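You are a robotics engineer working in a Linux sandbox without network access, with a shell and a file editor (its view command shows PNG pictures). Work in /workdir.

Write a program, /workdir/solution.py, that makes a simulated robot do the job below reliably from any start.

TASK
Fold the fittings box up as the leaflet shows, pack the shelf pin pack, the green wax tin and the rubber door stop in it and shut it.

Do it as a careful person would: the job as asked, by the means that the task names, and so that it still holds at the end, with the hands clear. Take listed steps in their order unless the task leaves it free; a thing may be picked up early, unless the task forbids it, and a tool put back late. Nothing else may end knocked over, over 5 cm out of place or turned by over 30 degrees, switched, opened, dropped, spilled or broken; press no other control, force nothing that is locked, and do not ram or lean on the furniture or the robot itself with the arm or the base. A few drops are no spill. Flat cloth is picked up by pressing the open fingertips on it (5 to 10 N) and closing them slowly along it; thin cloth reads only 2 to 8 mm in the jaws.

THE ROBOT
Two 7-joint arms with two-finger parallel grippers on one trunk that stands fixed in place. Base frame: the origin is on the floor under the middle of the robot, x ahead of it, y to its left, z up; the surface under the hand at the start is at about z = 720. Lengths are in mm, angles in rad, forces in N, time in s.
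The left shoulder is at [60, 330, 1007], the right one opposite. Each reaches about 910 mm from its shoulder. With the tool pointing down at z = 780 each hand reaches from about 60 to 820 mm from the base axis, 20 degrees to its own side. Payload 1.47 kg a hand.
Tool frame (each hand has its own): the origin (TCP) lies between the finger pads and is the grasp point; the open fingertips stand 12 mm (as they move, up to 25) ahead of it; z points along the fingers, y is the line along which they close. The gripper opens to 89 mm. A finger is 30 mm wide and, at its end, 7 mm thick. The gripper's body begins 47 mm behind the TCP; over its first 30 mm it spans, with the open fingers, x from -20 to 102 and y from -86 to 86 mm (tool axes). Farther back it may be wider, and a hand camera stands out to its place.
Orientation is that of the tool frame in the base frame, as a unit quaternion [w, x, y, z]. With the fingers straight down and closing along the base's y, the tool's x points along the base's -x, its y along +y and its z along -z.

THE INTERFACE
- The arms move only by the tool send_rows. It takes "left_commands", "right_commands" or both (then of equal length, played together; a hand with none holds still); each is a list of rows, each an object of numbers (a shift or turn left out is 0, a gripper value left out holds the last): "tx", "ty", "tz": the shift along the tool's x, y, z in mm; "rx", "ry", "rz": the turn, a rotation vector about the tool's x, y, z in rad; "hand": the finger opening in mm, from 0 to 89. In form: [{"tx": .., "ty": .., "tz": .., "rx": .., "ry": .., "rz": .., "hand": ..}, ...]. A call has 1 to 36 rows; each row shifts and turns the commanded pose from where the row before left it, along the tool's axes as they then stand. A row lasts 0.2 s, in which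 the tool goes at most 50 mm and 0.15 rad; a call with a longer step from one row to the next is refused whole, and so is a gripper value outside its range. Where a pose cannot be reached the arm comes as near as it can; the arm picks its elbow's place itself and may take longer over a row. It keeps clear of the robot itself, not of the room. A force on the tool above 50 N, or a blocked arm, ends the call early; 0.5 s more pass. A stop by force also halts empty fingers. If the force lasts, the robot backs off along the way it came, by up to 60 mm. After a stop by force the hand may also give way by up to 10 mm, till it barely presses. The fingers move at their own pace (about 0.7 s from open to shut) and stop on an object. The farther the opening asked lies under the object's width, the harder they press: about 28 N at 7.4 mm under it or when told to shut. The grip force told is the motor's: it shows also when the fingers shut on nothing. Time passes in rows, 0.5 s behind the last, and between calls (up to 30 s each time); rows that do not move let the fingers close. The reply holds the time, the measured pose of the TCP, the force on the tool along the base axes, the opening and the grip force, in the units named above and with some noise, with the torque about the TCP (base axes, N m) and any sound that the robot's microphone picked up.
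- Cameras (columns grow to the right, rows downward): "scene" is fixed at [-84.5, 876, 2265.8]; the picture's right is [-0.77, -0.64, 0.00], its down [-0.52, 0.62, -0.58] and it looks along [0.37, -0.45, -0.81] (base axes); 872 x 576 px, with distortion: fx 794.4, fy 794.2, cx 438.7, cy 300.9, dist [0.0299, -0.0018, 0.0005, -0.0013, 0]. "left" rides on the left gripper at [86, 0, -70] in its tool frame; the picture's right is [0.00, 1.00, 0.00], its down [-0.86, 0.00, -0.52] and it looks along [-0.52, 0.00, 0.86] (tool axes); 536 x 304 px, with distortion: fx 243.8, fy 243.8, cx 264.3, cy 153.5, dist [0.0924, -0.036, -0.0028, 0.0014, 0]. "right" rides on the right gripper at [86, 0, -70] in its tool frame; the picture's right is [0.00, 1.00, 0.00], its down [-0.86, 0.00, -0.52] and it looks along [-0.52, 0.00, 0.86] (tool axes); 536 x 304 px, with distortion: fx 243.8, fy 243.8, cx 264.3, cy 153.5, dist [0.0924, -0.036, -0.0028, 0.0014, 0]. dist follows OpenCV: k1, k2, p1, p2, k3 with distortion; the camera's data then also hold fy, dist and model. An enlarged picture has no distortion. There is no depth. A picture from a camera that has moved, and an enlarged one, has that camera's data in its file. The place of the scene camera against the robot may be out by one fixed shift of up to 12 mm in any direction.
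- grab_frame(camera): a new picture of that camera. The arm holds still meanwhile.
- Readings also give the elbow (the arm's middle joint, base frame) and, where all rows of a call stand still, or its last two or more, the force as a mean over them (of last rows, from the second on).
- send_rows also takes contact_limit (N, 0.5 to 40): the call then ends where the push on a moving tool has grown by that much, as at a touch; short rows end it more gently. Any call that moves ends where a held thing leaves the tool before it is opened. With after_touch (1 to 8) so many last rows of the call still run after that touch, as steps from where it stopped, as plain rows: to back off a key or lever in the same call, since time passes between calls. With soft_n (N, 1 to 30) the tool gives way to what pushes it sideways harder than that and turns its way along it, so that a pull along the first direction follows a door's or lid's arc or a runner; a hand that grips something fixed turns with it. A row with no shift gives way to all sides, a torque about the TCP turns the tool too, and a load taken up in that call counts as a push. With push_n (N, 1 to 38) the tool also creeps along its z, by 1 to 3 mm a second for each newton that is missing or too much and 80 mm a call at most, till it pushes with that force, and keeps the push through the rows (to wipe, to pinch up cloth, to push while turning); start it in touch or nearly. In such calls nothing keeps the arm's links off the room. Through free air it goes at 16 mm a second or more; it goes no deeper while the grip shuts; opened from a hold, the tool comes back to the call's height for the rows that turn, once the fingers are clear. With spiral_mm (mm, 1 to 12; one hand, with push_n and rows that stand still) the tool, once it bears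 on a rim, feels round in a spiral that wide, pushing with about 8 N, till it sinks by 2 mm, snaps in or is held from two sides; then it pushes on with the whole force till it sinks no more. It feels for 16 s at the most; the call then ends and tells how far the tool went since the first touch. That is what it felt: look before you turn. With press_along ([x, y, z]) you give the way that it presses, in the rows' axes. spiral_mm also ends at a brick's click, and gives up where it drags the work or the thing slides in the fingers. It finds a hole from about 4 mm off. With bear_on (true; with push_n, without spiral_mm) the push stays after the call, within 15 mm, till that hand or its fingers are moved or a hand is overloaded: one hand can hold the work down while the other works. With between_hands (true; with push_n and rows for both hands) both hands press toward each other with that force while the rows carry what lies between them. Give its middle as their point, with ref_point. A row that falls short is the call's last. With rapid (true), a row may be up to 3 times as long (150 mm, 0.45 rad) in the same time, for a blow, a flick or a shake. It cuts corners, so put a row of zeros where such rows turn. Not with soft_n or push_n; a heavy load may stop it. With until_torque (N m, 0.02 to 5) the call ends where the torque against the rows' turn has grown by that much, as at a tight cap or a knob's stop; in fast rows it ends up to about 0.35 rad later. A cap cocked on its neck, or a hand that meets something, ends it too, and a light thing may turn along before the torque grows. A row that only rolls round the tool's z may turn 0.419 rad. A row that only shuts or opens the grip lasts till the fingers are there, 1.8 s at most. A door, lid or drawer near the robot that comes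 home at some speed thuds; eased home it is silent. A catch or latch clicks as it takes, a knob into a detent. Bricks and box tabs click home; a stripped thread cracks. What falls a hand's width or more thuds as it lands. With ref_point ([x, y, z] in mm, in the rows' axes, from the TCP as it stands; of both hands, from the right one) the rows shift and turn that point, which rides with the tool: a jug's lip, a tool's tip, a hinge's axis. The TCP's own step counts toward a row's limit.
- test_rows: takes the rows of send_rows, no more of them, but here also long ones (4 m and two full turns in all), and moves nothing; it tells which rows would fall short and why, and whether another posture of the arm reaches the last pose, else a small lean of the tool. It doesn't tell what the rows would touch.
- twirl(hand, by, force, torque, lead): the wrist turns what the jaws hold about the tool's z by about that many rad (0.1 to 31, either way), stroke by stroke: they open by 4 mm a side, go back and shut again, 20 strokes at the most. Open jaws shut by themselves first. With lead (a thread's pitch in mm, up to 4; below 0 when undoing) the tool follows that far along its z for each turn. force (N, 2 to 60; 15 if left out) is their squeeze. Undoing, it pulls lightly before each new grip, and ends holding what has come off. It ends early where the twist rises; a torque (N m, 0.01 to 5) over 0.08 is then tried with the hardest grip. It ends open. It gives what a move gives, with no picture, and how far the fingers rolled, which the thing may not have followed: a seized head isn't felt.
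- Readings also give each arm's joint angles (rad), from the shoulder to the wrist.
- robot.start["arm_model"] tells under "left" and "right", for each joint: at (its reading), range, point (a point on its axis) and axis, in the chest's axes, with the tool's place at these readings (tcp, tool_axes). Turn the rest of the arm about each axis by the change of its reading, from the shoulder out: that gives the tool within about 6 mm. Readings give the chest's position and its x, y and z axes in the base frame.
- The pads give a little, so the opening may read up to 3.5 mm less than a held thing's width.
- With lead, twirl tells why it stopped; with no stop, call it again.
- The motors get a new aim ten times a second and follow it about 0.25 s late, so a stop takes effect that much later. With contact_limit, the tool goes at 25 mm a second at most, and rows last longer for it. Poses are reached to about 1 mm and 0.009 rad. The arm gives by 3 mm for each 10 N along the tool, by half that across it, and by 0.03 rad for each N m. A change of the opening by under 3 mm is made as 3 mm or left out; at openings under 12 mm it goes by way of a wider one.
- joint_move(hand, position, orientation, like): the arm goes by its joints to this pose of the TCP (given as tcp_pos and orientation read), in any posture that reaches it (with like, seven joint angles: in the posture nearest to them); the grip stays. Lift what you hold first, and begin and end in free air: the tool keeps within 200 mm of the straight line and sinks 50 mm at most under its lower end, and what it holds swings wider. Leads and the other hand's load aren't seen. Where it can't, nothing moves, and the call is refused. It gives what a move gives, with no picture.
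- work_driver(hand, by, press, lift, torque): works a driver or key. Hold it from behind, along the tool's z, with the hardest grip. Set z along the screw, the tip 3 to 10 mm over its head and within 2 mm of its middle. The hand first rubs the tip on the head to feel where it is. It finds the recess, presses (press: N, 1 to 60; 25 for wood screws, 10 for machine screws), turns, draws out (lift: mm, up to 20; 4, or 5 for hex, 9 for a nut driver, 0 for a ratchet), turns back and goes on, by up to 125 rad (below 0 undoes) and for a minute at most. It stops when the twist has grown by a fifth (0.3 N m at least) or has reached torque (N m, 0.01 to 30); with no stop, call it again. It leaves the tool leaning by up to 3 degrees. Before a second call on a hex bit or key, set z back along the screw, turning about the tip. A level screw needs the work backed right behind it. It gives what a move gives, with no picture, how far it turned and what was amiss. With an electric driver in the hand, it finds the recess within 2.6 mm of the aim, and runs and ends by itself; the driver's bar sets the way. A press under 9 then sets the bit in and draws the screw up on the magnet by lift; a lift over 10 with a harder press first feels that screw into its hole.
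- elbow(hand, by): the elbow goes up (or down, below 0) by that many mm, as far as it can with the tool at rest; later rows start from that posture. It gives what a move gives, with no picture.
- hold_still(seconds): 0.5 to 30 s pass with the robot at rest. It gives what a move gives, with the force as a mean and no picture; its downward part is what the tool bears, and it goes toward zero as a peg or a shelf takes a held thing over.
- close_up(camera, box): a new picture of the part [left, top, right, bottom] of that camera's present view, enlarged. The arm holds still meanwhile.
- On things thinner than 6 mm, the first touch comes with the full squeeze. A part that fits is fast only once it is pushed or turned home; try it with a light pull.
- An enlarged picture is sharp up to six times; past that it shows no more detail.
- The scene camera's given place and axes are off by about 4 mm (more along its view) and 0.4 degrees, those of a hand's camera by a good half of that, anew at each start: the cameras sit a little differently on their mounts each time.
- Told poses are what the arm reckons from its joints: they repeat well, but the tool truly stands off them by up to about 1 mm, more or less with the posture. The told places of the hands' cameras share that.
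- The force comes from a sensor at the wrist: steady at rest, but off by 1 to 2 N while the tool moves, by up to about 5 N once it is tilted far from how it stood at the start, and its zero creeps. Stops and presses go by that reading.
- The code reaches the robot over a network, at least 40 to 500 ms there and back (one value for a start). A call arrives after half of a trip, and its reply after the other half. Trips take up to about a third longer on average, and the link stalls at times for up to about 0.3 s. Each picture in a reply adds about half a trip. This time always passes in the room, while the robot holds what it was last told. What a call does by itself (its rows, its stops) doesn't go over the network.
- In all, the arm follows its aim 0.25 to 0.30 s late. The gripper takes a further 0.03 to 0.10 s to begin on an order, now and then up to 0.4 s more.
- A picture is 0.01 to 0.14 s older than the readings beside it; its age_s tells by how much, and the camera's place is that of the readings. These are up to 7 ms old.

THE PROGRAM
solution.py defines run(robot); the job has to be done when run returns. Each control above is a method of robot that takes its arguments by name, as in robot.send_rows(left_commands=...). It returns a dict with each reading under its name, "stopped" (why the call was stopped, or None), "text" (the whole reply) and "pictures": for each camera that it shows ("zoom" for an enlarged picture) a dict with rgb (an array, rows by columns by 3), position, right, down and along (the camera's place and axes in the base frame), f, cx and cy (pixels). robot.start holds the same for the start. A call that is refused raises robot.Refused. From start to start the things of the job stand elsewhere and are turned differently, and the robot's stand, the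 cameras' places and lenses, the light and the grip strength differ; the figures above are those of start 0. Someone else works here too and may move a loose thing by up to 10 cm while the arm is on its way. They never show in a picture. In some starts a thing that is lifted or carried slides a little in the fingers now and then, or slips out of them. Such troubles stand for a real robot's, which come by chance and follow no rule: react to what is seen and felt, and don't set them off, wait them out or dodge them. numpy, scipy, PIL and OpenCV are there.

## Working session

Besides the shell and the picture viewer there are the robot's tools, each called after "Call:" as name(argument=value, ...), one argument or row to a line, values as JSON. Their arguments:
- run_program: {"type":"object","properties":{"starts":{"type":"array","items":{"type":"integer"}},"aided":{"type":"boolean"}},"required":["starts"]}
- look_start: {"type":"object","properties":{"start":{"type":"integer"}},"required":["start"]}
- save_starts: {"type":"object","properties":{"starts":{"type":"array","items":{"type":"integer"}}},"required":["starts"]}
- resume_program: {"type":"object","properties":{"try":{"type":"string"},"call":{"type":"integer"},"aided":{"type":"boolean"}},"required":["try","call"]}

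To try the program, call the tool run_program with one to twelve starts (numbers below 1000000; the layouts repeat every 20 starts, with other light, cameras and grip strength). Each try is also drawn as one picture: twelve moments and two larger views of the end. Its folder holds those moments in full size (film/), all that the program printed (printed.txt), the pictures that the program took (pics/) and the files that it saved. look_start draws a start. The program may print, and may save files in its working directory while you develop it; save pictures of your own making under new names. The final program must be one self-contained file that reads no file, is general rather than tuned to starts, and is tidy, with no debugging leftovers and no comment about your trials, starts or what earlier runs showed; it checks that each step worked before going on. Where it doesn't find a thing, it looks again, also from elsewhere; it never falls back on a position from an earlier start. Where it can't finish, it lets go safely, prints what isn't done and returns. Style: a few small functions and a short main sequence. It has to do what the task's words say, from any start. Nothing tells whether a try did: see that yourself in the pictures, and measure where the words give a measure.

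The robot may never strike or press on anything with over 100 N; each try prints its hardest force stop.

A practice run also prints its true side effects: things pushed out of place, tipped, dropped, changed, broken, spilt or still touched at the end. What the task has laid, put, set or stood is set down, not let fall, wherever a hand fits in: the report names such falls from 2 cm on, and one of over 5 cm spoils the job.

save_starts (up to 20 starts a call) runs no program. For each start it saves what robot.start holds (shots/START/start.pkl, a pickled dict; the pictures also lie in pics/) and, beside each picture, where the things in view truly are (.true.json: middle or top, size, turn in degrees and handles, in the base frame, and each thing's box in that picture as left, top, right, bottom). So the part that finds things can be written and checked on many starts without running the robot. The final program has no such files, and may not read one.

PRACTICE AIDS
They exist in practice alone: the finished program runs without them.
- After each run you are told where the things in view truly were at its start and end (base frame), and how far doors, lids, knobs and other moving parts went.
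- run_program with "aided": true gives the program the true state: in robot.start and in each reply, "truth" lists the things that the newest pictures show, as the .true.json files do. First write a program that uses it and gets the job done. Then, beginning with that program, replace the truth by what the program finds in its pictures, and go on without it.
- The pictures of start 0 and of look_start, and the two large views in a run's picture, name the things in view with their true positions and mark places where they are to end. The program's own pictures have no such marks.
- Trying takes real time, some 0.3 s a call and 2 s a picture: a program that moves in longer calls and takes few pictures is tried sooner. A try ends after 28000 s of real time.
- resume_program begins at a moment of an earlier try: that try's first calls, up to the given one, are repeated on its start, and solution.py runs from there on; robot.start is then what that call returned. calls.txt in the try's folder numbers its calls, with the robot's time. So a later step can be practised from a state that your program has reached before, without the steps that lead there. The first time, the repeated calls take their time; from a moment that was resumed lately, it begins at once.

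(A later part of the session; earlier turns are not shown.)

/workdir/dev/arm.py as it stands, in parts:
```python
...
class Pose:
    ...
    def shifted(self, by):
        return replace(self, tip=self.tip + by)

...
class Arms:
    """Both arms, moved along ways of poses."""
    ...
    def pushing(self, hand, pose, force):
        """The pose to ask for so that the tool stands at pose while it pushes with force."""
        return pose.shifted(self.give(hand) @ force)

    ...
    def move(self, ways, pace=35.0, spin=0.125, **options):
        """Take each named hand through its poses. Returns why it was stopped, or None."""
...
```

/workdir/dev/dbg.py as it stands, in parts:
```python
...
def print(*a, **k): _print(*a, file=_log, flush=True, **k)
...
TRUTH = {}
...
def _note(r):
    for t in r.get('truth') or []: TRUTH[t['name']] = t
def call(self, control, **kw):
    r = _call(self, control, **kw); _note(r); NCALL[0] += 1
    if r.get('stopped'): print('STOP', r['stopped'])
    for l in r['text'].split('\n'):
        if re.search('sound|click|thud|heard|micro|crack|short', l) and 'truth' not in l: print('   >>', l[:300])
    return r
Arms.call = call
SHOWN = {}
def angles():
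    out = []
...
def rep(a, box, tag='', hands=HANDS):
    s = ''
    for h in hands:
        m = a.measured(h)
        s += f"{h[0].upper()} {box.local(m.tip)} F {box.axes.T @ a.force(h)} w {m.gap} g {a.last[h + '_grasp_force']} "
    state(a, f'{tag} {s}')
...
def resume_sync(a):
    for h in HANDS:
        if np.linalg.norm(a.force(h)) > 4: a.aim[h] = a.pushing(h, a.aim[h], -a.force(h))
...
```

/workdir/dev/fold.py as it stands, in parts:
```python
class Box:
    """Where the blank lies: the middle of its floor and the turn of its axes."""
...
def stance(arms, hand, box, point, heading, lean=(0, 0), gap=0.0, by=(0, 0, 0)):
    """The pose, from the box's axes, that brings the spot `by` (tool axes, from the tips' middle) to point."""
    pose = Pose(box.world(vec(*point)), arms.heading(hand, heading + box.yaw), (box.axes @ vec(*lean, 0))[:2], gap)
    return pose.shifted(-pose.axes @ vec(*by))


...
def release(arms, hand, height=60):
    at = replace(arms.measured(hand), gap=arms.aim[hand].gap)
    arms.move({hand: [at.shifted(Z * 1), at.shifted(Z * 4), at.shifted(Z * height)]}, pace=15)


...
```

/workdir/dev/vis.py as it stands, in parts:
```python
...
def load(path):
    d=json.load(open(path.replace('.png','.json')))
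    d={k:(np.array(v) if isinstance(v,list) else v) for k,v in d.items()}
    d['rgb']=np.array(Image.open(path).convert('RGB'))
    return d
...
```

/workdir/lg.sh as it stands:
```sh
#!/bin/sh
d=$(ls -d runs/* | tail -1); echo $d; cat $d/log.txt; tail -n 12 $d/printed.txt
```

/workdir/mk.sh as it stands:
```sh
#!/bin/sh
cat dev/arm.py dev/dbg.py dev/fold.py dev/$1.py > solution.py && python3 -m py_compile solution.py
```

```bash
cd /workdir && for e in e10 e11 e14 e15 e16 e18 e19; do echo "#### $e"; cat dev/$e.py; done; ./lg.sh | cut -c1-250
```

```text
#### e10
def run(robot):
    a = Arms(robot); _note(robot.start)
    box = Box(538, -134.7, -156.6)
    scene_zoom(a, box.origin)
    hold(a, 'left', box, (-25, -55), 0, (0, -25), 36); rep(a, box, 'hold')
    fold_panel(a, 'right', box, (101.5, 20), (1, 0), 45.5, 90, 170, 'left', squash=32)
    release(a, 'left', 120); rep(a, box, 'released')
    to = Box(515, -170, 180)
    shift_box(a, 'right', tbox(), to, ang('right side'))
    box = tbox()
    travel(a, {'right': stance(a, 'right', box, (-155, 30, 110), 90)})
    hold(a, 'left', box, (25, -55), 0, (0, -25), 36); rep(a, box, 'hold')
    fold_panel(a, 'right', box, (-101.5, 20), (-1, 0), 45.5, 90, 170, 'left', squash=32)
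    release(a, 'left', 120); rep(a, box, 'released')
    print('EARS')
    assert ang('left side') > 60
    box = tbox()
    hold(a, 'left', box, (0, -152), 0, (0, -25), 36); rep(a, box, 'hold')
    fold_ear(a, 'right', box, -1, -1, 90)
    fold_ear(a, 'right', box, -1, 1, 90)
    fold_ear(a, 'right', box, 1, 1, 90)
    fold_ear(a, 'right', box, 1, -1, 90)
    release(a, 'left', 120); rep(a, box, 'released')
    travel(a, {'left': stance(a, 'left', box, (0, -180, 110), 0), 'right': stance(a, 'right', box, (0, 80, 110), 0, (0, 25))})
    scene_zoom(a, box.origin)
    box = tbox()
    hold(a, 'right', box, (0, 45), 0, (0, 25), 36); rep(a, box, 'hold')
    roll_front(a, 'left', box, 'right', 0)
    scene_zoom(a, box.origin)
#### e11
def run(robot):
    a = Arms(robot); _note(robot.start)
    box = Box(517, -176, 180)
    scene_zoom(a, box.origin)
    box = tbox()
    hold(a, 'right', box, (0, 45), 0, (0, 25), 36); rep(a, box, 'hold')
    dz = fold_panel(a, 'left', box, (0, -121.5), (0, -1), 49.5, 0, 75, 'right')
    roll_front(a, 'left', box, 0, dz)
    scene_zoom(a, box.origin)
#### e14
def run(robot):
    a = Arms(robot); _note(robot.start); resume_sync(a)
    a.aim['right'].gap = 0
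    box = Box(518, -177, 180)
    scene_zoom(a, box.origin)
    box = tbox()
    h = 'left'
    for x in (0, 55, -55):
        p = stance(a, h, box, (x, -73, 50), 90)
        a.move({h: [p.shifted(Z * 25)]})
        a.tare(h, p.shifted(Z * 8))
        for F in (5, 15, 25, 35):
            a.move({h: [a.pushing(h, p, -F * Z)] * 3}, pace=3); rep(a, box, F, [h])
        bear(a, h, -38 * Z); rep(a, box, 'bear', [h])
        release(a, h, 25); rep(a, box, 'off', [h])
    a.move({h: [stance(a, h, box, (0, -120, 110), 0)]})
    a.call('close_up', camera=h, box=[100, 60, 430, 304])
    scene_zoom(a, box.origin)
#### e15
def carry(a, h, box, name, spot, width):
    t = TRUTH[name]
    z = 8
    hd = a.heading(h, 180 if 'pin' not in name else wrap(2 * (t['yaw'] - 180)) / 2 + 180)
    p = Pose(vec(*t['centre'][:2], TABLE + z), hd, vec(0, 0), width + 25)
    travel(a, {h: p.shifted(Z * 60)})
    a.tare(h, p.shifted(Z * 40))
    a.move({h: [p] + [replace(p, gap=width - 6)] * 5}, pace=15); rep(a, box, 'grip', [h])
    a.carrying = True
    q = stance(a, h, box, (*spot, z + 4), 0 if 'pin' in name else 90, gap=width - 6)
    a.move({h: [a.aim[h].shifted(Z * 80)] * 4}); rep(a, box, 'lifted', [h])
    travel(a, {h: q}, 90); rep(a, box, 'down', [h])
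    a.carrying = False
    a.move({h: [replace(q, gap=width + 12)] * 4 + [replace(q, gap=width + 12).shifted(Z * 90)]}, pace=20); rep(a, box, 'off', [h])
def run(robot):
    a = Arms(robot); _note(robot.start); resume_sync(a)
    a.aim['right'].gap = 0
    release(a, 'right', 120)
    box = Box(518, -176, 180)
    travel(a, {'right': stance(a, 'right', box, (0, 250, 150), 0)})
    a.call('grab_frame', camera='scene')
    TRUTH.setdefault('shelf pin pack', dict(centre=[634, 244, 733], yaw=9))
    box = tbox()
    carry(a, 'left', box, 'shelf pin pack', (-45, 0), 45)
    carry(a, 'left', box, 'green wax tin', (45, -27), 49)
    carry(a, 'left', box, 'rubber door stop', (45, 30), 41)
    h = 'left'
    to = Box(515, -20, 180)
    def grip(b, gap, z=22): return stance(a, h, b, (0, -73, z), 0, gap=gap)
    travel(a, {h: grip(box, 26)})
    a.move({h: [grip(box, 0)] * 5 + [grip(to, 0)] * 2 + [grip(to, 26)] * 4 + [grip(to, 26, 110)]}, pace=15); rep(a, to, 'shifted', [h])
    scene_zoom(a, to.origin)
#### e16
def run(robot):
    a = Arms(robot); _note(robot.start)
    box = Box(516, -20, 180)
    travel(a, {'right': stance(a, 'right', box, (-140, 230, 110), 90)})
    a.settle('right', stance(a, 'right', box, (-140, 230, 130), 90))
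    hold(a, 'left', box, (30, 140), 0, (0, -25), 30); rep(a, box, 'hold')
    fold_panel(a, 'right', box, (-97, 215), (-1, 0), 38, 90, 157, 'left', N=15, f=4.5)
    release(a, 'left', 120); rep(a, box, 'released')
    box = tbox()
    travel(a, {'right': stance(a, 'right', box, (-140, 230, 130), 90)})
    a.settle('right', stance(a, 'right', box, (0, 310, 130), 0)); print(a.last['right_joint angles'])
    hold(a, 'left', box, (0, 135), 0, (0, -25), 30); rep(a, box, 'hold')
    fold_panel(a, 'right', box, (0, 265), (0, 1), 36, 0, 170, 'left', N=18, f=5.5, log=True)
    release(a, 'left', 120); rep(a, box, 'released')
    scene_zoom(a, box.world(vec(0, 150, 0)))
#### e18
def run(robot):
    a = Arms(robot); _note(robot.start)
    box = Box(516, -20, 180)
    h = 'right'
    travel(a, {h: stance(a, h, box, (0, 310, 130), 0)})
    def wing(t, gap, back=0, pull=0):
        R = turn(X, t)
        p = stance(a, h, box, vec(97, 76.5, 1.5) + R @ vec(0, 100, 16.5), 270, (0, 55 - t), gap)
        return a.pushing(h, p.shifted(-p.axes[:, 2] * back), box.axes @ R @ Y * pull)
    print(np.round(a.posture(h, wing(0, 40, 150)), 2).tolist())
    a.settle(h, wing(0, 40, 100).shifted(Z * 50)); print(a.last['right_joint angles'])
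    hold(a, 'left', box, (-40, -70.5, 48), 0, (0, -30), 28); rep(a, box, 'hold')
    a.move({h: [wing(0, 40, 60)] * 3})
    a.tare(h, wing(0, 40))
    a.move({h: [wing(0, 0)] * 5}); rep(a, box, 'pinch')
    for t in (5, 10, 20, 30, 45, 60, 75, 85, 90):
        a.move({h: [wing(t, 0, 0, 3)] * 2}, pace=8, spin=0.08); rep(a, box, t)
    print(a.last['right_joint angles'])
    scene_zoom(a, box.world(vec(0, 50, 50)))
    a.move({h: [wing(t, 0) for t in (75, 60, 50)] + [wing(50, 40)] * 4 + [wing(50, 40, 70), wing(50, 40, 70).shifted(Z * 100)]}, pace=12); rep(a, box, 'off')
#### e19
def run(robot):
    a = Arms(robot); _note(robot.start); resume_sync(a)
    a.aim['left'].gap = 0
    box = Box(517, -20, 180)
    h = 'right'
    U = box.axes @ Y
    def at(y, z, lean=0, push=0, down=0, nrm=(1, 0)):
        s, c = sincos(lean)
        return a.pushing(h, stance(a, h, box, (30, y + 3.5 * nrm[0] + 12 * c - 3.5 * s, z + 3.5 * nrm[1] - 12 * s - 3.5 * c + 1.5), 90, (0, lean)), -U * push - Z * down)
    def second(t):
        s, c = sincos(t)
        return at(76.5 - 80 * s + 1.5 * c, 46.2 + 80 * c + 1.5 * s, 15, 1.8 * c, 1.8 * s, (c, s))
    def tuck(y, z): return stance(a, 'left', box, (-40, y - 4, z - 4), 0, (0, -45))
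    a.move({h: [second(55)] * 2}, pace=5); rep(a, box, 55)
    release(a, 'left', 8); a.move({'left': [tuck(-95, 68)] * 2}, pace=8); rep(a, box, 'free')
    for t in (60, 65, 70):
        a.move({h: [second(t)] * 2}, pace=5); rep(a, box, t)
    for y in (-75, -68, -61):
        a.move({'left': [tuck(y, 68)] * 2}, pace=3); rep(a, box, y)
    for t, y, z in ((73, -61, 64), (76, -62, 61), (80, -63, 60)):
        a.move({h: [second(t)] * 2, 'left': [tuck(y, z)] * 2}, pace=2); rep(a, box, t)
    a.move({'left': [tuck(-100, 70)] * 2}, pace=5); rep(a, box, 'away')
    for t in (84, 87, 90, 92):
        a.move({h: [second(t)] * 2}, pace=2); rep(a, box, t)
    for F in (10, 20):
        a.move({h: [a.pushing(h, second(90), -Z * F)] * 3}, pace=2); rep(a, box, F)
    release(a, h, 3); rep(a, box, 'released')
    release(a, h, 100); rep(a, box, 'released')
    a.call('hold_still', seconds=20); rep(a, box, 'later')
    scene_zoom(a, box.world(vec(0, 0, 50)), 150)
    a.call('close_up', camera='left', box=[130, 100, 400, 304])
runs/051_start1
55 L [-39.2 -69.7  48.6] F [-0.5 -0.8 27.6] w 0.0 g 21.0 R [30.  24.3 91. ] F [0.3 1.  1.7] w 0.0 g 22.3  [1] t 636.8 box [517.0, -20.0, 721.0] -180.0 0 | back_wall=90.6 front_wall=90.5 inner_wall=90.5 Llid_wing=87.5 Lside=89.6 lid=54.5 lid_flap=85.0
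free L [ -39.1 -100.9   62.4] F [ 0.  -0.5  0. ] w 0.0 g 21.3 R [30.2 24.7 90.4] F [0.7 1.7 1. ] w 0.0 g 21.6  [3] t 640.1 box [517.0, -20.0, 721.0] -180.0 0 | front_wall=89.3
60 L [ -39.2 -101.1   62.3] F [-0.2 -0.4 -0.1] w 0.0 g 20.8 R [30.  20.4 85.2] F [0.6 0.7 1.5] w 0.0 g 22.2  [4] t 641.4 box [517.0, -19.0, 721.0] -180.0 0 | Lback_ear=90.1 lid=59.1
65 L [ -39.2 -101.    62.3] F [ 0.  -0.3 -0.2] w 0.0 g 21.5 R [30.  16.8 78.6] F [1.1 1.1 1.4] w 0.0 g 21.9  [5] t 642.7 box [517.0, -19.0, 721.0] -180.0 0 | lid=64.3
70 L [ -39.2 -101.    62.3] F [-0.1 -0.5 -0.1] w 0.0 g 20.9 R [29.9 13.7 72.8] F [0.4 1.4 1.1] w 0.0 g 22.4  [6] t 644.0 box [517.0, -19.0, 721.0] -180.0 0 | lid=69.0
-75 L [-39.6 -80.9  62.5] F [-0.1 -0.8 -0.2] w 0.0 g 21.1 R [29.8 13.6 72.8] F [0.2 1.2 1.2] w 0.0 g 22.4  [7] t 646.3 box [517.0, -19.0, 721.0] -180.0 0 | 
-68 L [-39.2 -73.6  61.7] F [-0.1 -0.6  0.1] w 0.0 g 21.0 R [29.8 13.6 72.8] F [0.2 1.1 1.2] w 0.0 g 22.4  [8] t 647.8 box [517.0, -19.0, 721.0] -180.0 0 | lid_flap=93.6
-61 L [-39.6 -67.2  61.3] F [ 0.3 -1.1 -0.1] w 0.0 g 21.1 R [29.8 13.7 72.9] F [0.4 1.4 1.4] w 0.0 g 22.2  [9] t 649.3 box [517.0, -19.0, 721.0] -180.0 0 | lid_flap=105.0
73 L [-39.6 -67.5  57.8] F [ 0.3 -1.2 -0.3] w 0.0 g 21.2 R [29.7 12.1 68.9] F [1.4 1.9 1.5] w 0.0 g 21.5  [10] t 650.8 box [517.0, -19.0, 721.0] -180.0 0 | lid=72.0
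76 L [-38.6 -68.5  55.3] F [ 0.3 -1.9 -0.6] w 0.0 g 21.1 R [29.9 11.  65.7] F [0.8 1.8 3.3] w 0.0 g 22.0  [11] t 652.3 box [517.0, -19.0, 721.0] -180.0 0 | lid=74.6
80 L [-39.3 -70.7  53.7] F [ 0.3 -3.1 -1.8] w 0.0 g 20.9 R [29.8 10.  61.4] F [1.4 4.2 7.5] w 0.0 g 21.1  [12] t 653.8 box [517.0, -19.0, 721.0] -180.0 0 | lid=78.6
away L [ -39.3 -106.5   64.4] F [ 0.  -0.5  0. ] w 0.0 g 21.1 R [30.5  9.  59.5] F [0.4 1.4 1.7] w 0.0 g 22.4  [13] t 656.3 box [517.0, -19.0, 721.0] -180.0 0 | lid=81.6 lid_flap=100.1
84 L [ -39.3 -106.4   64.6] F [ 0.  -0.5 -0.1] w 0.0 g 20.9 R [30.1  7.9 53.8] F [0.6 0.7 2.2] w 0.0 g 22.3  [14] t 657.8 box [517.0, -19.0, 721.0] -180.0 0 | lid=87.9
87 L [ -39.3 -106.3   64.6] F [ 0.1 -0.4  0. ] w 0.0 g 21.4 R [30.2  7.9 49.5] F [0.7 0.8 2.4] w 0.0 g 21.9  [15] t 659.3 box [517.0, -19.0, 721.0] -180.0 0 | lid=92.4
90 L [ -39.1 -106.3   64.8] F [ 0.  -0.4  0. ] w 0.0 g 21.3 R [30.2  7.9 49.1] F [ 3.9  3.3 11.5] w 0.0 g 22.1  [16] t 660.8 box [517.0, -19.0, 721.0] -180.0 0 | 
92 L [ -39.  -106.3   64.8] F [ 0.  -0.3 -0.1] w 0.0 g 21.2 R [30.1  7.8 48.9] F [ 5.6  4.7 16.1] w 0.0 g 21.9  [17] t 662.0 box [517.0, -19.0, 721.0] -180.0 0 | 
10 L [ -39.  -106.3   64.9] F [ 0.  -0.4  0. ] w 0.0 g 20.9 R [29.9  7.6 49.2] F [ 5.5  4.9 21.3] w 0.0 g 21.9  [18] t 663.5 box [517.0, -19.0, 721.0] -180.0 0 | Rback_ear=90.7
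20 L [ -38.9 -106.3   64.9] F [ 0.1 -0.4  0. ] w 0.0 g 21.2 R [29.9  7.6 49.1] F [ 4.6  4.8 29.7] w 0.0 g 21.4  [19] t 665.2 box [517.0, -19.0, 721.0] -180.0 0 | Lback_ear=91.4 lid_flap=100.7 Rback_ear=91.5
released L [ -39.3 -106.3   64.6] F [-0.1 -0.5 -0.2] w 0.0 g 21.1 R [30.1  7.9 51.5] F [0.5 1.3 1.3] w 0.0 g 22.1  [20] t 666.7 box [517.0, -19.0, 721.0] -180.0 0 | back_wall=90.0 Lback_ear=90.1 lid=90.8 lid_flap=100.0
released L [ -39.3 -106.3   64.6] F [ 0.1 -0.5  0.2] w 0.0 g 21.4 R [ 29.9   7.3 152. ] F [0.6 0.7 0.5] w 0.0 g 22.7  [21] t 669.2 box [517.0, -19.0, 721.0] -180.0 0 | back_wall=70.6 lid=59.4 Rback_ear=89.0
later L [ -39.3 -106.3   64.6] F [ 0.1 -0.4 -0.1] w 0.0 g 21.5 R [ 30.1   7.3 151.7] F [0.4 0.5 1.2] w 0.0 g 22.7  [22] t 689.9 box [517.0, -19.0, 721.0] -180.0 0 | 
```

```bash
cd /workdir && ls runs/051_start1 runs/051_start1/* | head -60; tail -30 runs/051_start1/calls.txt | cut -c1-200
```

```text
runs/051_start1/calls.txt
runs/051_start1/film.png
runs/051_start1/log.txt
runs/051_start1/printed.txt
runs/051_start1/solution.py

runs/051_start1:
calls.txt
film
film.png
log.txt
pics
printed.txt
solution.py

runs/051_start1/film:
00_599s.png
01_599s.png
02_631s.png
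03_631s.png
04_631s.png
05_631s.png
06_665s.png
07_665s.png
08_665s.png
09_665s.png
10_690s.png
11_690s.png

runs/051_start1/pics:
372_zoom.json
372_zoom.png
373_zoom.json
373_zoom.png
282 627.8 s send_rows
283 629.5 s send_rows
284 631.0 s send_rows
285 632.5 s send_rows
286 634.0 s send_rows
287 635.5 s send_rows
288 636.8 s send_rows
289 638.2 s send_rows
290 640.1 s send_rows
291 641.4 s send_rows
292 642.7 s send_rows
293 644.0 s send_rows
294 646.3 s send_rows
295 647.8 s send_rows
296 649.3 s send_rows
297 650.8 s send_rows
298 652.3 s send_rows
299 653.8 s send_rows
300 656.3 s send_rows
301 657.8 s send_rows
302 659.3 s send_rows
303 660.8 s send_rows
304 662.0 s send_rows
305 663.5 s send_rows
306 665.2 s send_rows
307 666.7 s send_rows
308 669.2 s send_rows
309 689.9 s hold_still
310 690.1 s close_up
311 690.3 s close_up
```

View /workdir/runs/051_start1/film.png

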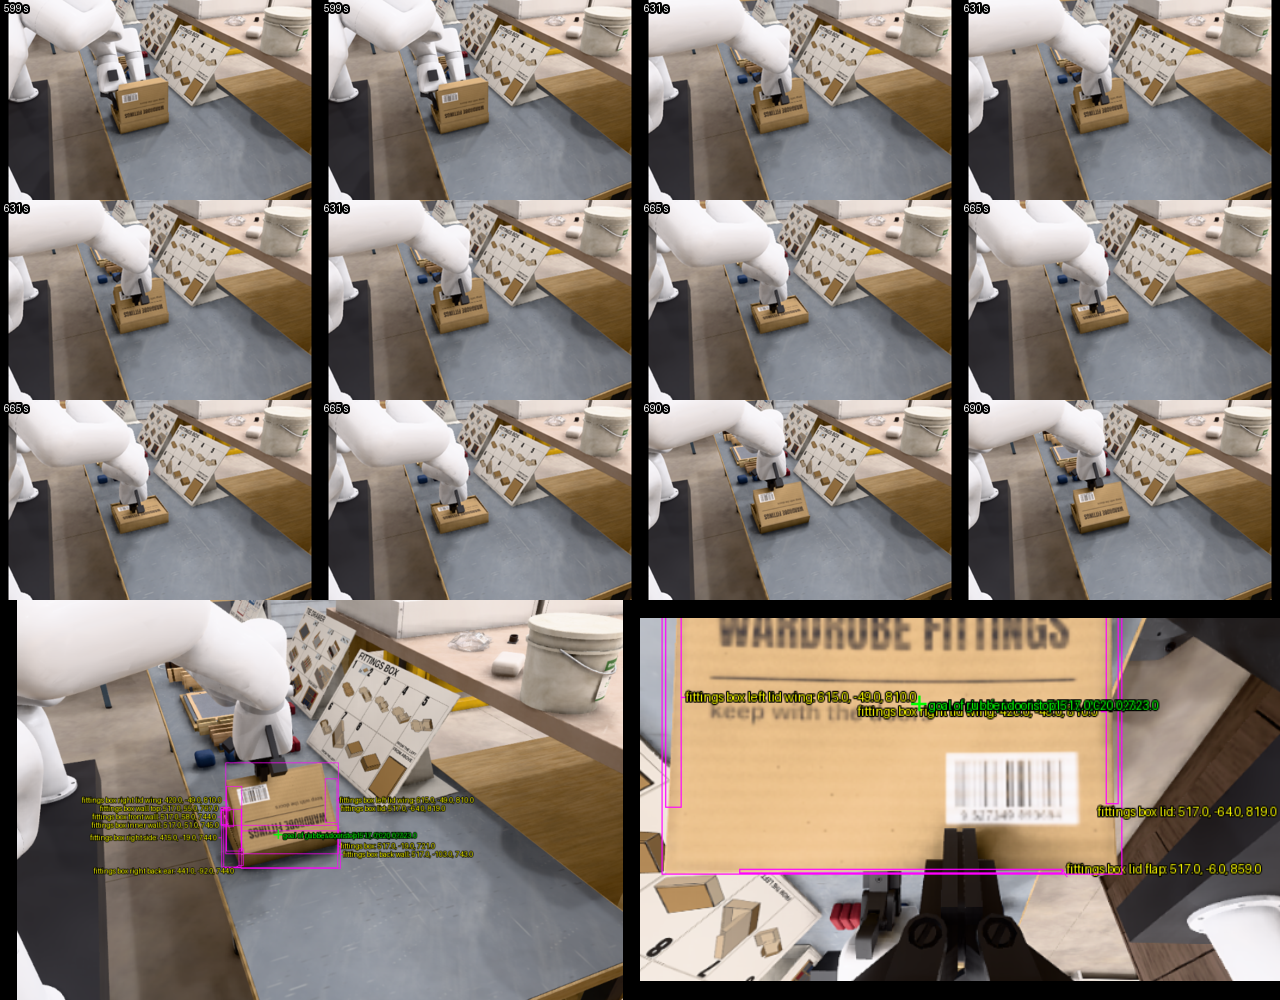

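```bash
cd /workdir && cat runs/051_start1/printed.txt | head -50; python3 - <<'E'
import json
d=json.load(open('shots/1/pics/000_scene.true.json'))
for t in (d if isinstance(d,list) else d.get('things',d)): print(t)
E
```

```text
{'name': 'fittings box', 'centre': [538.0, -135.0, 722.0], 'size': [203.0, 153.0, 3.0], 'yaw': -157.0, 'tilt': 0, 'foot_top_z': [720.0, 723.0], 'box': [323, 327, 509, 447]}
{'name': 'shelf pin pack', 'centre': [634.0, 244.0, 733.0], 'size': [75.0, 45.0, 26.0], 'yaw': 9.0, 'tilt': 0, 'foot_top_z': [720.0, 746.0], 'box': [371, 225, 419, 257]}
{'name': 'fittings box inside', 'top': [539.0, -136.0, 723.0], 'size': [176.0, 116.0], 'yaw': -157.0}
{'name': 'green wax tin', 'centre': [458.0, 93.0, 732.0], 'size': [49.0, 49.0, 24.0], 'yaw': -17.0, 'tilt': 0, 'foot_top_z': [720.0, 744.0], 'box': [303, 288, 335, 317]}
{'name': 'rubber door stop', 'centre': [559.0, 119.0, 735.0], 'size': [41.0, 41.0, 30.0], 'yaw': -4.0, 'tilt': 0, 'foot_top_z': [720.0, 750.0], 'box': [363, 268, 389, 294]}
{'name': 'fittings box right side', 'centre': [424.0, -184.0, 722.0], 'moves': 'turns', 'axis': [-0.4, 0.92, 0.0], 'pivot': [445.0, -175.0, 722.0], 'now': -0.0, 'shut_open': [90.0, 0.0], 'box': [296, 390, 399, 466]}
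{'name': 'fittings box inner wall', 'centre': [478.0, 3.0, 722.0], 'handles': [[472.0, 16.0, 722.0]], 'moves': 'turns', 'axis': [0.92, 0.4, 0.0], 'pivot': [487.0, -17.0, 722.0], 'now': 0.0, 'shut_open': [90.0, 0.0], 'box': [285, 304, 406, 372]}
{'name': 'watch cushion', 'centre': [433.0, 370.0, 737.0], 'size': [48.0, 48.0, 34.0], 'yaw': -90.0, 'tilt': 0, 'foot_top_z': [720.0, 754.0], 'box': [255, 215, 285, 241]}
{'name': 'fittings box right front ear', 'centre': [384.0, -91.0, 722.0], 'handles': [[379.0, -69.0, 722.0]], 'moves': 'turns', 'axis': [0.92, 0.4, 0.0], 'pivot': [394.0, -117.0, 722.0], 'now': -0.0, 'shut_open': [90.0, 0.0], 'box': [279, 372, 322, 406]}
{'name': 'fittings box right back ear', 'centre': [464.0, -275.0, 722.0], 'handles': [[475.0, -290.0, 722.0]], 'moves': 'turns', 'axis': [-0.92, -0.4, 0.0], 'pivot': [453.0, -252.0, 722.0], 'now': 0.0, 'shut_open': [90.0, 0.0], 'box': [372, 446, 427, 484]}
{'name': 'watch cushion', 'centre': [513.0, 370.0, 737.0], 'size': [48.0, 48.0, 34.0], 'yaw': -90.0, 'tilt': 0, 'foot_top_z': [720.0, 754.0], 'box': [298, 208, 327, 234]}
{'name': 'fittings box wall top', 'centre': [488.0, -20.0, 722.0], 'moves': 'turns', 'axis': [0.92, 0.4, 0.0], 'pivot': [490.0, -23.0, 722.0], 'now': 0.0, 'shut_open': [90.0, 0.0], 'box': [302, 314, 409, 374]}
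{'name': 'fittings box front wall', 'centre': [498.0, -44.0, 722.0], 'moves': 'turns', 'axis': [0.92, 0.4, 0.0], 'pivot': [508.0, -64.0, 722.0], 'now': -0.0, 'shut_open': [90.0, 0.0], 'box': [302, 315, 431, 390]}
{'name': 'fittings box back wall', 'centre': [577.0, -226.0, 722.0], 'moves': 'turns', 'axis': [-0.92, -0.4, 0.0], 'pivot': [568.0, -205.0, 722.0], 'now': -0.1, 'shut_open': [90.0, 0.0], 'box': [400, 372, 536, 467]}
{'name': 'watch cushion', 'centre': [593.0, 370.0, 737.0], 'size': [48.0, 48.0, 34.0], 'yaw': -90.0, 'tilt': 0, 'foot_top_z': [720.0, 754.0], 'box': [339, 201, 368, 227]}
{'name': 'fittings box left front ear', 'centre': [611.0, 8.0, 722.0], 'handles': [[594.0, 25.0, 722.0]], 'moves': 'turns', 'axis': [0.92, 0.4, 0.0], 'pivot': [623.0, -18.0, 722.0], 'now': -0.0, 'shut_open': [90.0, 0.0], 'box': [408, 304, 452, 328]}
```

```bash
cd /workdir && grep -l "sound\|click\|thud" -r runs/*/log.txt runs/*/printed.txt runs/*/calls.txt | head; grep -h ">>" runs/*/log.txt | cut -c1-200 | sort | uniq -c | sort -rn | head -20; python3 - <<'E'
import pickle,json,glob
s=pickle.load(open('shots/1/start.pkl','rb'))
print(s.keys()); print(s.get('text','')[:1500])
seen={}
for f in glob.glob('shots/*/pics/*.true.json'):
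    d=json.load(open(f))
    for t in (d if isinstance(d,list) else d.get('things',d)):
        if 'lid' in t['name'] and 'shots/1/' in f: seen[t['name']]=t
for t in seen.values(): print(t)
E
```

```text
      1    >> right hand out of reach, approached as far as the arm can: row 6 (row 6: the arm is stretched; short by 17.0 mm and 0.0 rad)
      1    >> right hand out of reach, approached as far as the arm can: row 5 (row 5: joint 1, 3, 7 at its end (1 is at the shoulder); short by 20.0 mm and 0.017 rad)
      1    >> right hand out of reach, approached as far as the arm can: row 4 (row 4: joint 1, 3, 7 at its end (1 is at the shoulder); short by 3.0 mm and 0.087 rad)
      1    >> right hand out of reach, approached as far as the arm can: row 11 (row 11: the arm would meet the other arm; short by 4.0 mm and 0.122 rad)
      1    >> left hand out of reach, approached as far as the arm can: row 2 (row 2: the arm is stretched; short by 15.0 mm and 0.0 rad)
dict_keys(['stopped', 'text', 't', 'left_tcp_pos', 'left_orientation', 'left_wrist_force', 'left_moment', 'left_opening', 'left_grasp_force', 'left_joint angles', 'left_elbow', 'right_tcp_pos', 'right_orientation', 'right_wrist_force', 'right_moment', 'right_opening', 'right_grasp_force', 'right_joint angles', 'right_elbow', 'chest position', 'chest axes', 'pictures', 'arm_model'])
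t: 0.0
left_tcp_pos: [430.2, 170.4, 1029.6]
left_orientation: [0.0, 0.0, 1.0, 0.0]
left_wrist_force: [0.0, 0.0, 0.0]
left_moment: [0.0, 0.0, 0.0]
left_opening: 88.9
left_grasp_force: 0.2
left_joint angles: [0.688, -0.264, -0.25, 2.124, -0.068, 1.272, -2.676]
left_elbow: [47.0, 356.9, 1302.9]
right_tcp_pos: [430.8, -168.3, 1064.3]
right_orientation: [0.001, -0.001, 1.0, 0.001]
right_wrist_force: [0.0, 0.0, 0.0]
right_moment: [0.0, 0.0, 0.0]
right_opening: 88.9
right_grasp_force: 0.1
right_joint angles: [1.475, -0.438, -0.864, 2.016, -0.332, 1.426, -2.433]
right_elbow: [90.9, -426.9, 1286.8]
chest position: [-0.1, -0.2, 1006.9]
chest axes: [[1.0, 0.0004, 0.0], [-0.0004, 1.0, 0.0], [0.0, 0.0, 1.0]]
```

```bash
cd /workdir && python3 - <<'E'
import re
s=open('dev/dbg.py').read()
s=s.replace("""    for l in r['text'].split('\\n'):
        if re.search('sound|click|thud|heard|micro|crack|short', l) and 'truth' not in l: print('   >>', l[:300])
""","""    for l in r['text'].split('\\n'):
        if l.strip() and not re.match(r'(t:|left_|right_|chest |truth)', l): print('   >>', l[:300])
    for k in r:
        if not re.match(r'(t$|left_|right_|chest |truth|stopped|text|pictures)', k): print('   key', k, str(r[k])[:200])
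""")
open('dev/dbg.py','w').write(s)
E
cat > dev/e20.py <<'E'
def run(robot):
    a = Arms(robot); _note(robot.start); resume_sync(a)
    a.aim['left'].gap = 0; a.aim['right'].gap = 0
    box = Box(517, -20, 180)
    r = a.call('hold_still', seconds=20); print(r['text'][:3000]); rep(a, box, 'held')
    for k, t in TRUTH.items(): print(t)
    a.move({'left': [stance(a, 'left', box, (-40, -90, 75), 0, (0, -45)), stance(a, 'left', box, (-40, -60, 62), 0, (0, -35))]}, pace=8); rep(a, box, 'over')
    p = stance(a, 'left', box, (-40, -58, 52), 0, (0, -35))
    for F in (3, 10, 20, 30):
        a.move({'left': [a.pushing('left', p, -Z * F)] * 3}, pace=3); rep(a, box, F)
    release(a, 'right', 60); rep(a, box, 'right off')
    release(a, 'left', 3); rep(a, box, 'left off')
    for i in range(5):
        a.move({'left': [a.aim['left'].shifted(Z * 5)] * 3}); rep(a, box, 'left off')
E
./mk.sh e20
```

```text
(no output)
```

Call:
resume_program(
  try="051_start1",
  call=306,
  aided=true,
)

```text
start 1: the program ran to its end; ended at 705 s after 13 calls; force stops 0; side effects: fb box lid is still touched; picture: runs/052_start1/film.png
truly, at the start (base frame, mm): fittings box middle [538.0, -135.0, 722.0], turned -157.0 degrees; shelf pin pack middle [634.0, 244.0, 733.0], turned 9.0 degrees; fittings box inside top [539.0, -136.0, 723.0], turned -157.0 degrees; green wax tin middle [458.0, 93.0, 732.0], turned -17.0 degrees; rubber door stop middle [559.0, 119.0, 735.0], turned -4.0 degrees; fittings box right side middle [424.0, -184.0, 722.0], turned to -0.0 degrees (shut 90.0, open 0.0); fittings box inner wall middle [478.0, 3.0, 722.0], turned to 0.0 degrees (shut 90.0, open 0.0); watch cushion middle [433.0, 370.0, 737.0], turned -90.0 degrees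; fittings box right front ear middle [384.0, -91.0, 722.0], turned to -0.0 degrees (shut 90.0, open 0.0); fittings box right back ear middle [464.0, -275.0, 722.0], turned to 0.0 degrees (shut 90.0, open 0.0); watch cushion middle [513.0, 370.0, 737.0], turned -90.0 degrees; fittings box wall top middle [488.0, -20.0, 722.0], turned to 0.0 degrees (shut 90.0, open 0.0); fittings box front wall middle [498.0, -44.0, 722.0], turned to -0.0 degrees (shut 90.0, open 0.0); fittings box back wall middle [577.0, -226.0, 722.0], turned to -0.1 degrees (shut 90.0, open 0.0); watch cushion middle [593.0, 370.0, 737.0], turned -90.0 degrees; fittings box left front ear middle [611.0, 8.0, 722.0], turned to -0.0 degrees (shut 90.0, open 0.0)
truly, at the end (base frame, mm): fittings box middle [517.0, -18.0, 721.0], turned -180.0 degrees; shelf pin pack middle [563.0, -18.0, 736.0], turned 1.0 degrees; fittings box inside top [517.0, -20.0, 723.0], turned -180.0 degrees; green wax tin middle [473.0, 9.0, 735.0], turned 74.0 degrees; rubber door stop middle [472.0, -49.0, 738.0], turned 86.0 degrees; fittings box lid flap middle [517.0, 43.0, 775.0], turned to 100.0 degrees (shut 90.0, open 0.0); fittings box wall top middle [517.0, 56.0, 767.0], turned to 89.9 degrees (shut 90.0, open 0.0); fittings box lid middle [517.0, -27.0, 780.0], turned to 83.1 degrees (shut 90.0, open 0.0); fittings box front wall middle [517.0, 59.0, 744.0], turned to 89.4 degrees (shut 90.0, open 0.0); fittings box left lid wing middle [615.0, -21.0, 764.0], turned to 87.6 degrees (shut 90.0, open 0.0); fittings box right lid wing middle [421.0, -22.0, 764.0], turned to 90.5 degrees (shut 90.0, open 0.0); fittings box left side middle [619.0, -18.0, 744.0], turned to 89.6 degrees (shut 90.0, open 0.0);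 fittings box back wall middle [518.0, -96.0, 744.0], turned to 86.2 degrees (shut 90.0, open 0.0); fittings box right back ear middle [441.0, -92.0, 744.0], turned to 89.3 degrees (shut 90.0, open 0.0); fittings box right side middle [416.0, -19.0, 744.0], turned to 89.6 degrees (shut 90.0, open 0.0); fittings box left back ear middle [594.0, -91.0, 744.0], turned to 89.4 degrees (shut 90.0, open 0.0)
truly, parts that move: fittings box right side turns from 90 (shut) to 0 (open) degrees: -0 at the start, -0 to 89.6 on the way, 89.6 at the end; fittings box inner wall turns from 90 (shut) to 0 (open) degrees: 0 at the start, 0 to 90.5 on the way, 89.2 at the end; fittings box right front ear turns from 90 (shut) to 0 (open) degrees: -0 at the start, -0 to -0 on the way, -0 at the end; fittings box right back ear turns from 90 (shut) to 0 (open) degrees: 0 at the start, 0 to 89.3 on the way, 89.3 at the end; fittings box wall top turns from 90 (shut) to 0 (open) degrees: 0 at the start, 0 to 89.9 on the way, 89.9 at the end; fittings box front wall turns from 90 (shut) to 0 (open) degrees: -0 at the start, -0 to 90.6 on the way, 89.4 at the end; fittings box back wall turns from 90 (shut) to 0 (open) degrees: -0.1 at the start, -0.1 to 90.7 on the way, 86.2 at the end; fittings box left front ear turns from 90 (shut) to 0 (open) degrees: -0 at the start, -0 to -0 on the way, -0 at the end
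```

```bash
cd /workdir && ./lg.sh | cut -c1-420
```

```text
runs/052_start1
t: 685.9
left_tcp_pos: [556.1, 103.4, 802.4]
left_orientation: [-0.007, -0.002, 0.926, -0.377]
left_wrist_force: [-0.2, 0.5, -0.1]
left_mean force: [0.0, 0.48, -0.05]
left_moment: [-0.07, 0.0, 0.01]
left_opening: 0.0
left_grasp_force: 20.9
left_joint angles: [-0.908, 1.1, 1.183, 2.096, -0.419, 0.504, -2.8]
left_elbow: [264.8, 513.0, 1121.8]
right_tcp_pos: [487.2, -33.5, 792.4]
right_orientation: [-0.095, 0.702, -0.7, -0.087]
right_wrist_force: [-3.6, -4.0, 28.5]
right_mean force: [-4.01, -4.44, 28.98]
right_moment: [-0.21, -0.01, -0.07]
right_opening: 0.0
right_grasp_force: 22.3
right_joint angles: [-0.342, 0.574, 0.89, 2.164, -0.435, 0.504, 2.375]
right_elbow: [250.1, -354.0, 1235.0]
chest position: [-0.6, -0.2, 1006.9]
chest axes: [[1.0, 0.0, 0.0005], [0.0, 1.0, 0.0], [-0.0005, 0.0, 1.0]]
held L [ -38.8 -106.5   65. ] F [ 0.2 -0.5 -0.1] w 0.0 g 20.9 R [29.5  7.3 48.9] F [ 3.6  4.  28.5] w 0.0 g 22.3  [1] t 685.9 box [517.0, -18.0, 721.0] -180.0 0 | back_wall=90.6 front_wall=89.3 inner_wall=90.4 Lback_ear=91.7 Llid_wing=87.6 Lside=89.6 lid=92.5 lid_flap=104.1 Rlid_wing=90.5 Rside=89.6 wall_top=88.6
{'name': 'fittings box', 'centre': [517.0, -18.0, 721.0], 'size': [203.0, 153.0, 3.0], 'yaw': -180.0, 'tilt': 0, 'foot_top_z': [720.0, 723.0]}
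{'name': 'shelf pin pack', 'centre': [563.0, -18.0, 736.0], 'size': [75.0, 45.0, 26.0], 'yaw': 1.0, 'tilt': 0, 'foot_top_z': [723.0, 749.0]}
{'name': 'fittings box inside', 'top': [517.0, -20.0, 723.0], 'size': [176.0, 116.0], 'yaw': -180.0}
{'name': 'green wax tin', 'centre': [473.0, 9.0, 735.0], 'size': [49.0, 49.0, 24.0], 'yaw': 74.0, 'tilt': 0, 'foot_top_z': [723.0, 747.0]}
{'name': 'rubber door stop', 'centre': [472.0, -49.0, 738.0], 'size': [41.0, 41.0, 30.0], 'yaw': 86.0, 'tilt': 0, 'foot_top_z': [723.0, 753.0]}
{'name': 'fittings box lid', 'centre': [517.0, -23.0, 763.0], 'moves': 'turns', 'axis': [-1.0, 0.0, 0.0], 'pivot': [518.0, -94.0, 766.0], 'now': 92.5, 'shut_open': [90.0, 0.0]}
{'name': 'fittings box wall top', 'centre': [517.0, 55.0, 767.0], 'moves': 'turns', 'axis': [1.0, 0.0, 0.0], 'pivot': [517.0, 59.0, 766.0], 'now': 88.6, 'shut_open': [90.0, 0.0]}
{'name': 'fittings box back wall', 'centre': [518.0, -94.0, 744.0], 'moves': 'turns', 'axis': [-1.0, 0.0, 0.0], 'pivot': [518.0, -95.0, 721.0], 'now': 90.6, 'shut_open': [90.0, 0.0]}
{'name': 'fittings box right lid wing', 'centre': [420.0, -21.0, 745.0], 'handles': [[420.0, -12.0, 733.0]], 'moves': 'turns', 'axis': [0.0, -1.0, 0.05], 'pivot': [420.0, -23.0, 763.0], 'now': 90.5, 'shut_open': [90.0, 0.0]}
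{'name': 'fittings box front wall', 'centre': [517.0, 59.0, 744.0], 'moves': 'turns', 'axis': [1.0, 0.0, 0.0], 'pivot': [517.0, 58.0, 721.0], 'now': 89.3, 'shut_open': [90.0, 0.0]}
{'name': 'fittings box inner wall', 'centre': [517.0, 52.0, 745.0], 'handles': [[517.0, 51.0, 730.0]], 'moves': 'turns', 'axis': [1.0, 0.0, 0.0], 'pivot': [517.0, 52.0, 767.0], 'now': 90.4, 'shut_open': [90.0, 0.0]}
{'name': 'fittings box right side', 'centre': [416.0, -19.0, 744.0], 'moves': 'turns', 'axis': [0.0, 1.0, 0.0], 'pivot': [416.0, -19.0, 721.0], 'now': 89.6, 'shut_open': [90.0, 0.0]}
{'name': 'fittings box lid flap', 'centre': [517.0, 43.0, 741.0], 'handles': [[517.0, 40.0, 731.0]], 'moves': 'turns', 'axis': [-1.0, 0.0, 0.0], 'pivot': [517.0, 49.0, 759.0], 'now': 104.1, 'shut_open': [90.0, 0.0]}
{'name': 'fittings box left back ear', 'centre': [594.0, -90.0, 744.0], 'handles': [[575.0, -90.0, 735.0]], 'moves': 'turns', 'axis': [-0.01, 0.0, -1.0], 'pivot': [619.0, -91.0, 745.0], 'now': 91.7, 'shut_open': [90.0, 0.0]}
{'name': 'fittings box left lid wing', 'centre': [615.0, -20.0, 745.0], 'handles': [[615.0, -11.0, 733.0]], 'moves': 'turns', 'axis': [0.0, 1.0, -0.05], 'pivot': [614.0, -22.0, 763.0], 'now': 87.6, 'shut_open': [90.0, 0.0]}
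{'name': 'fittings box left side', 'centre': [619.0, -18.0, 744.0], 'moves': 'turns', 'axis': [0.0, -1.0, 0.0], 'pivot': [619.0, -18.0, 721.0], 'now': 89.6, 'shut_open': [90.0, 0.0]}
   >> left joints allow a turn about the tool's z of: [0.873, -6.283]
   key left joints allow a turn about the tool's z of [0.873, -6.283]
over L [-40.7 -60.2  62.3] F [ 0.  -0.5 -0.1] w 0.0 g 21.7 R [29.4  7.2 48.9] F [ 3.5  3.8 28.5] w 0.0 g 22.4  [2] t 688.2 box [517.0, -18.0, 721.0] -180.0 0 | 
   >> left joints allow a turn about the tool's z of: [0.873, -6.283]
   key left joints allow a turn about the tool's z of [0.873, -6.283]
3 L [-39.5 -57.9  50.2] F [ 0.2 -0.5 -0.1] w 0.0 g 21.5 R [29.4  7.2 48.9] F [ 3.4  4.  28.4] w 0.0 g 21.6  [3] t 690.1 box [517.0, -18.0, 721.0] -180.0 0 | 
   >> left joints allow a turn about the tool's z of: [0.873, -6.283]
   key left joints allow a turn about the tool's z of [0.873, -6.283]
10 L [-39.2 -58.   49.4] F [ 1.  -1.7  4.9] w 0.0 g 21.5 R [29.4  7.1 49. ] F [ 3.2  3.8 28.3] w 0.0 g 22.2  [4] t 691.6 box [517.0, -18.0, 721.0] -180.0 0 | 
   >> left joints allow a turn about the tool's z of: [0.873, -6.283]
   key left joints allow a turn about the tool's z of [0.873, -6.283]
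20 L [-39.2 -57.4  49.1] F [ 1.  -1.4 12.5] w 0.0 g 21.2 R [29.4  7.1 49. ] F [ 3.   3.8 28. ] w 0.0 g 21.6  [5] t 693.1 box [517.0, -18.0, 721.0] -180.0 0 | front_wall=90.3
   >> left joints allow a turn about the tool's z of: [0.873, -6.283]
   key left joints allow a turn about the tool's z of [0.873, -6.283]
30 L [-39.2 -57.2  49.1] F [ 1.2 -1.5 20.4] w 0.0 g 21.3 R [29.4  7.1 49. ] F [ 2.8  3.6 27.7] w 0.0 g 22.4  [6] t 694.6 box [517.0, -18.0, 721.0] -180.0 0 | 
   >> right joints allow a turn about the tool's z of: [1.047, -5.934]
   key right joints allow a turn about the tool's z of [1.047, -5.934]
right off L [-39.2 -57.2  49. ] F [ 1.5 -1.6 20.6] w 0.0 g 20.3 R [ 29.3   8.3 108.4] F [ 0.3  0.9 -0.1] w 0.0 g 23.1  [7] t 696.7 box [517.0, -18.0, 721.0] -180.0 0 | back_wall=88.6 inner_wall=89.2 Lback_ear=90.1 lid_flap=100.0 wall_top=89.9
   >> left joints allow a turn about the tool's z of: [0.873, -6.283]
   key left joints allow a turn about the tool's z of [0.873, -6.283]
left off L [-40.2 -56.8  52.4] F [-0.1 -0.3  0.8] w 0.0 g 20.9 R [ 29.2   8.1 108. ] F [ 0.4  0.7 -0.1] w 0.0 g 23.0  [8] t 698.0 box [517.0, -18.0, 721.0] -180.0 0 | back_wall=87.5 front_wall=89.4 lid=91.8
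   >> left joints allow a turn about the tool's z of: [0.873, -6.283]
   key left joints allow a turn about the tool's z of [0.873, -6.283]
left off L [-39.9 -56.9  56.6] F [ 0.1 -0.9  0.5] w 0.0 g 21.4 R [ 29.2   8.1 108. ] F [ 0.5  0.7 -0.1] w 0.0 g 22.3  [9] t 699.3 box [517.0, -18.0, 721.0] -180.0 0 | lid=90.2
   >> left joints allow a turn about the tool's z of: [0.873, -6.283]
   key left joints allow a turn about the tool's z of [0.873, -6.283]
left off L [-39.9 -57.   61.9] F [ 0.1 -0.1  0.3] w 0.0 g 20.3 R [ 29.2   8.1 108. ] F [ 0.4  0.7 -0.2] w 0.0 g 22.7  [10] t 700.5 box [517.0, -18.0, 721.0] -180.0 0 | lid=88.3
   >> left joints allow a turn about the tool's z of: [0.873, -6.283]
   key left joints allow a turn about the tool's z of [0.873, -6.283]
left off L [-40.1 -56.8  67.4] F [ 0.  -0.3  0.3] w 0.0 g 21.0 R [ 29.2   8.1 108. ] F [ 0.4  0.7 -0.1] w 0.0 g 22.4  [11] t 701.8 box [517.0, -18.0, 721.0] -180.0 0 | back_wall=86.7 lid=86.6
   >> left joints allow a turn about the tool's z of: [0.873, -6.283]
   key left joints allow a turn about the tool's z of [0.873, -6.283]
left off L [-39.8 -57.   71.8] F [-0.1 -0.4  0.3] w 0.0 g 20.7 R [ 29.2   8.1 108. ] F [ 0.5  0.7 -0.1] w 0.0 g 22.6  [12] t 703.1 box [517.0, -18.0, 721.0] -180.0 0 | Lback_ear=89.5 lid=85.0
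   >> left joints allow a turn about the tool's z of: [0.873, -6.283]
   key left joints allow a turn about the tool's z of [0.873, -6.283]
left off L [-39.8 -57.   77.4] F [ 0.  -0.4  0.6] w 0.0 g 21.1 R [ 29.2   8.1 108. ] F [0.5 0.6 0. ] w 0.0 g 22.7  [13] t 704.4 box [517.0, -18.0, 721.0] -180.0 0 | lid=83.1
```

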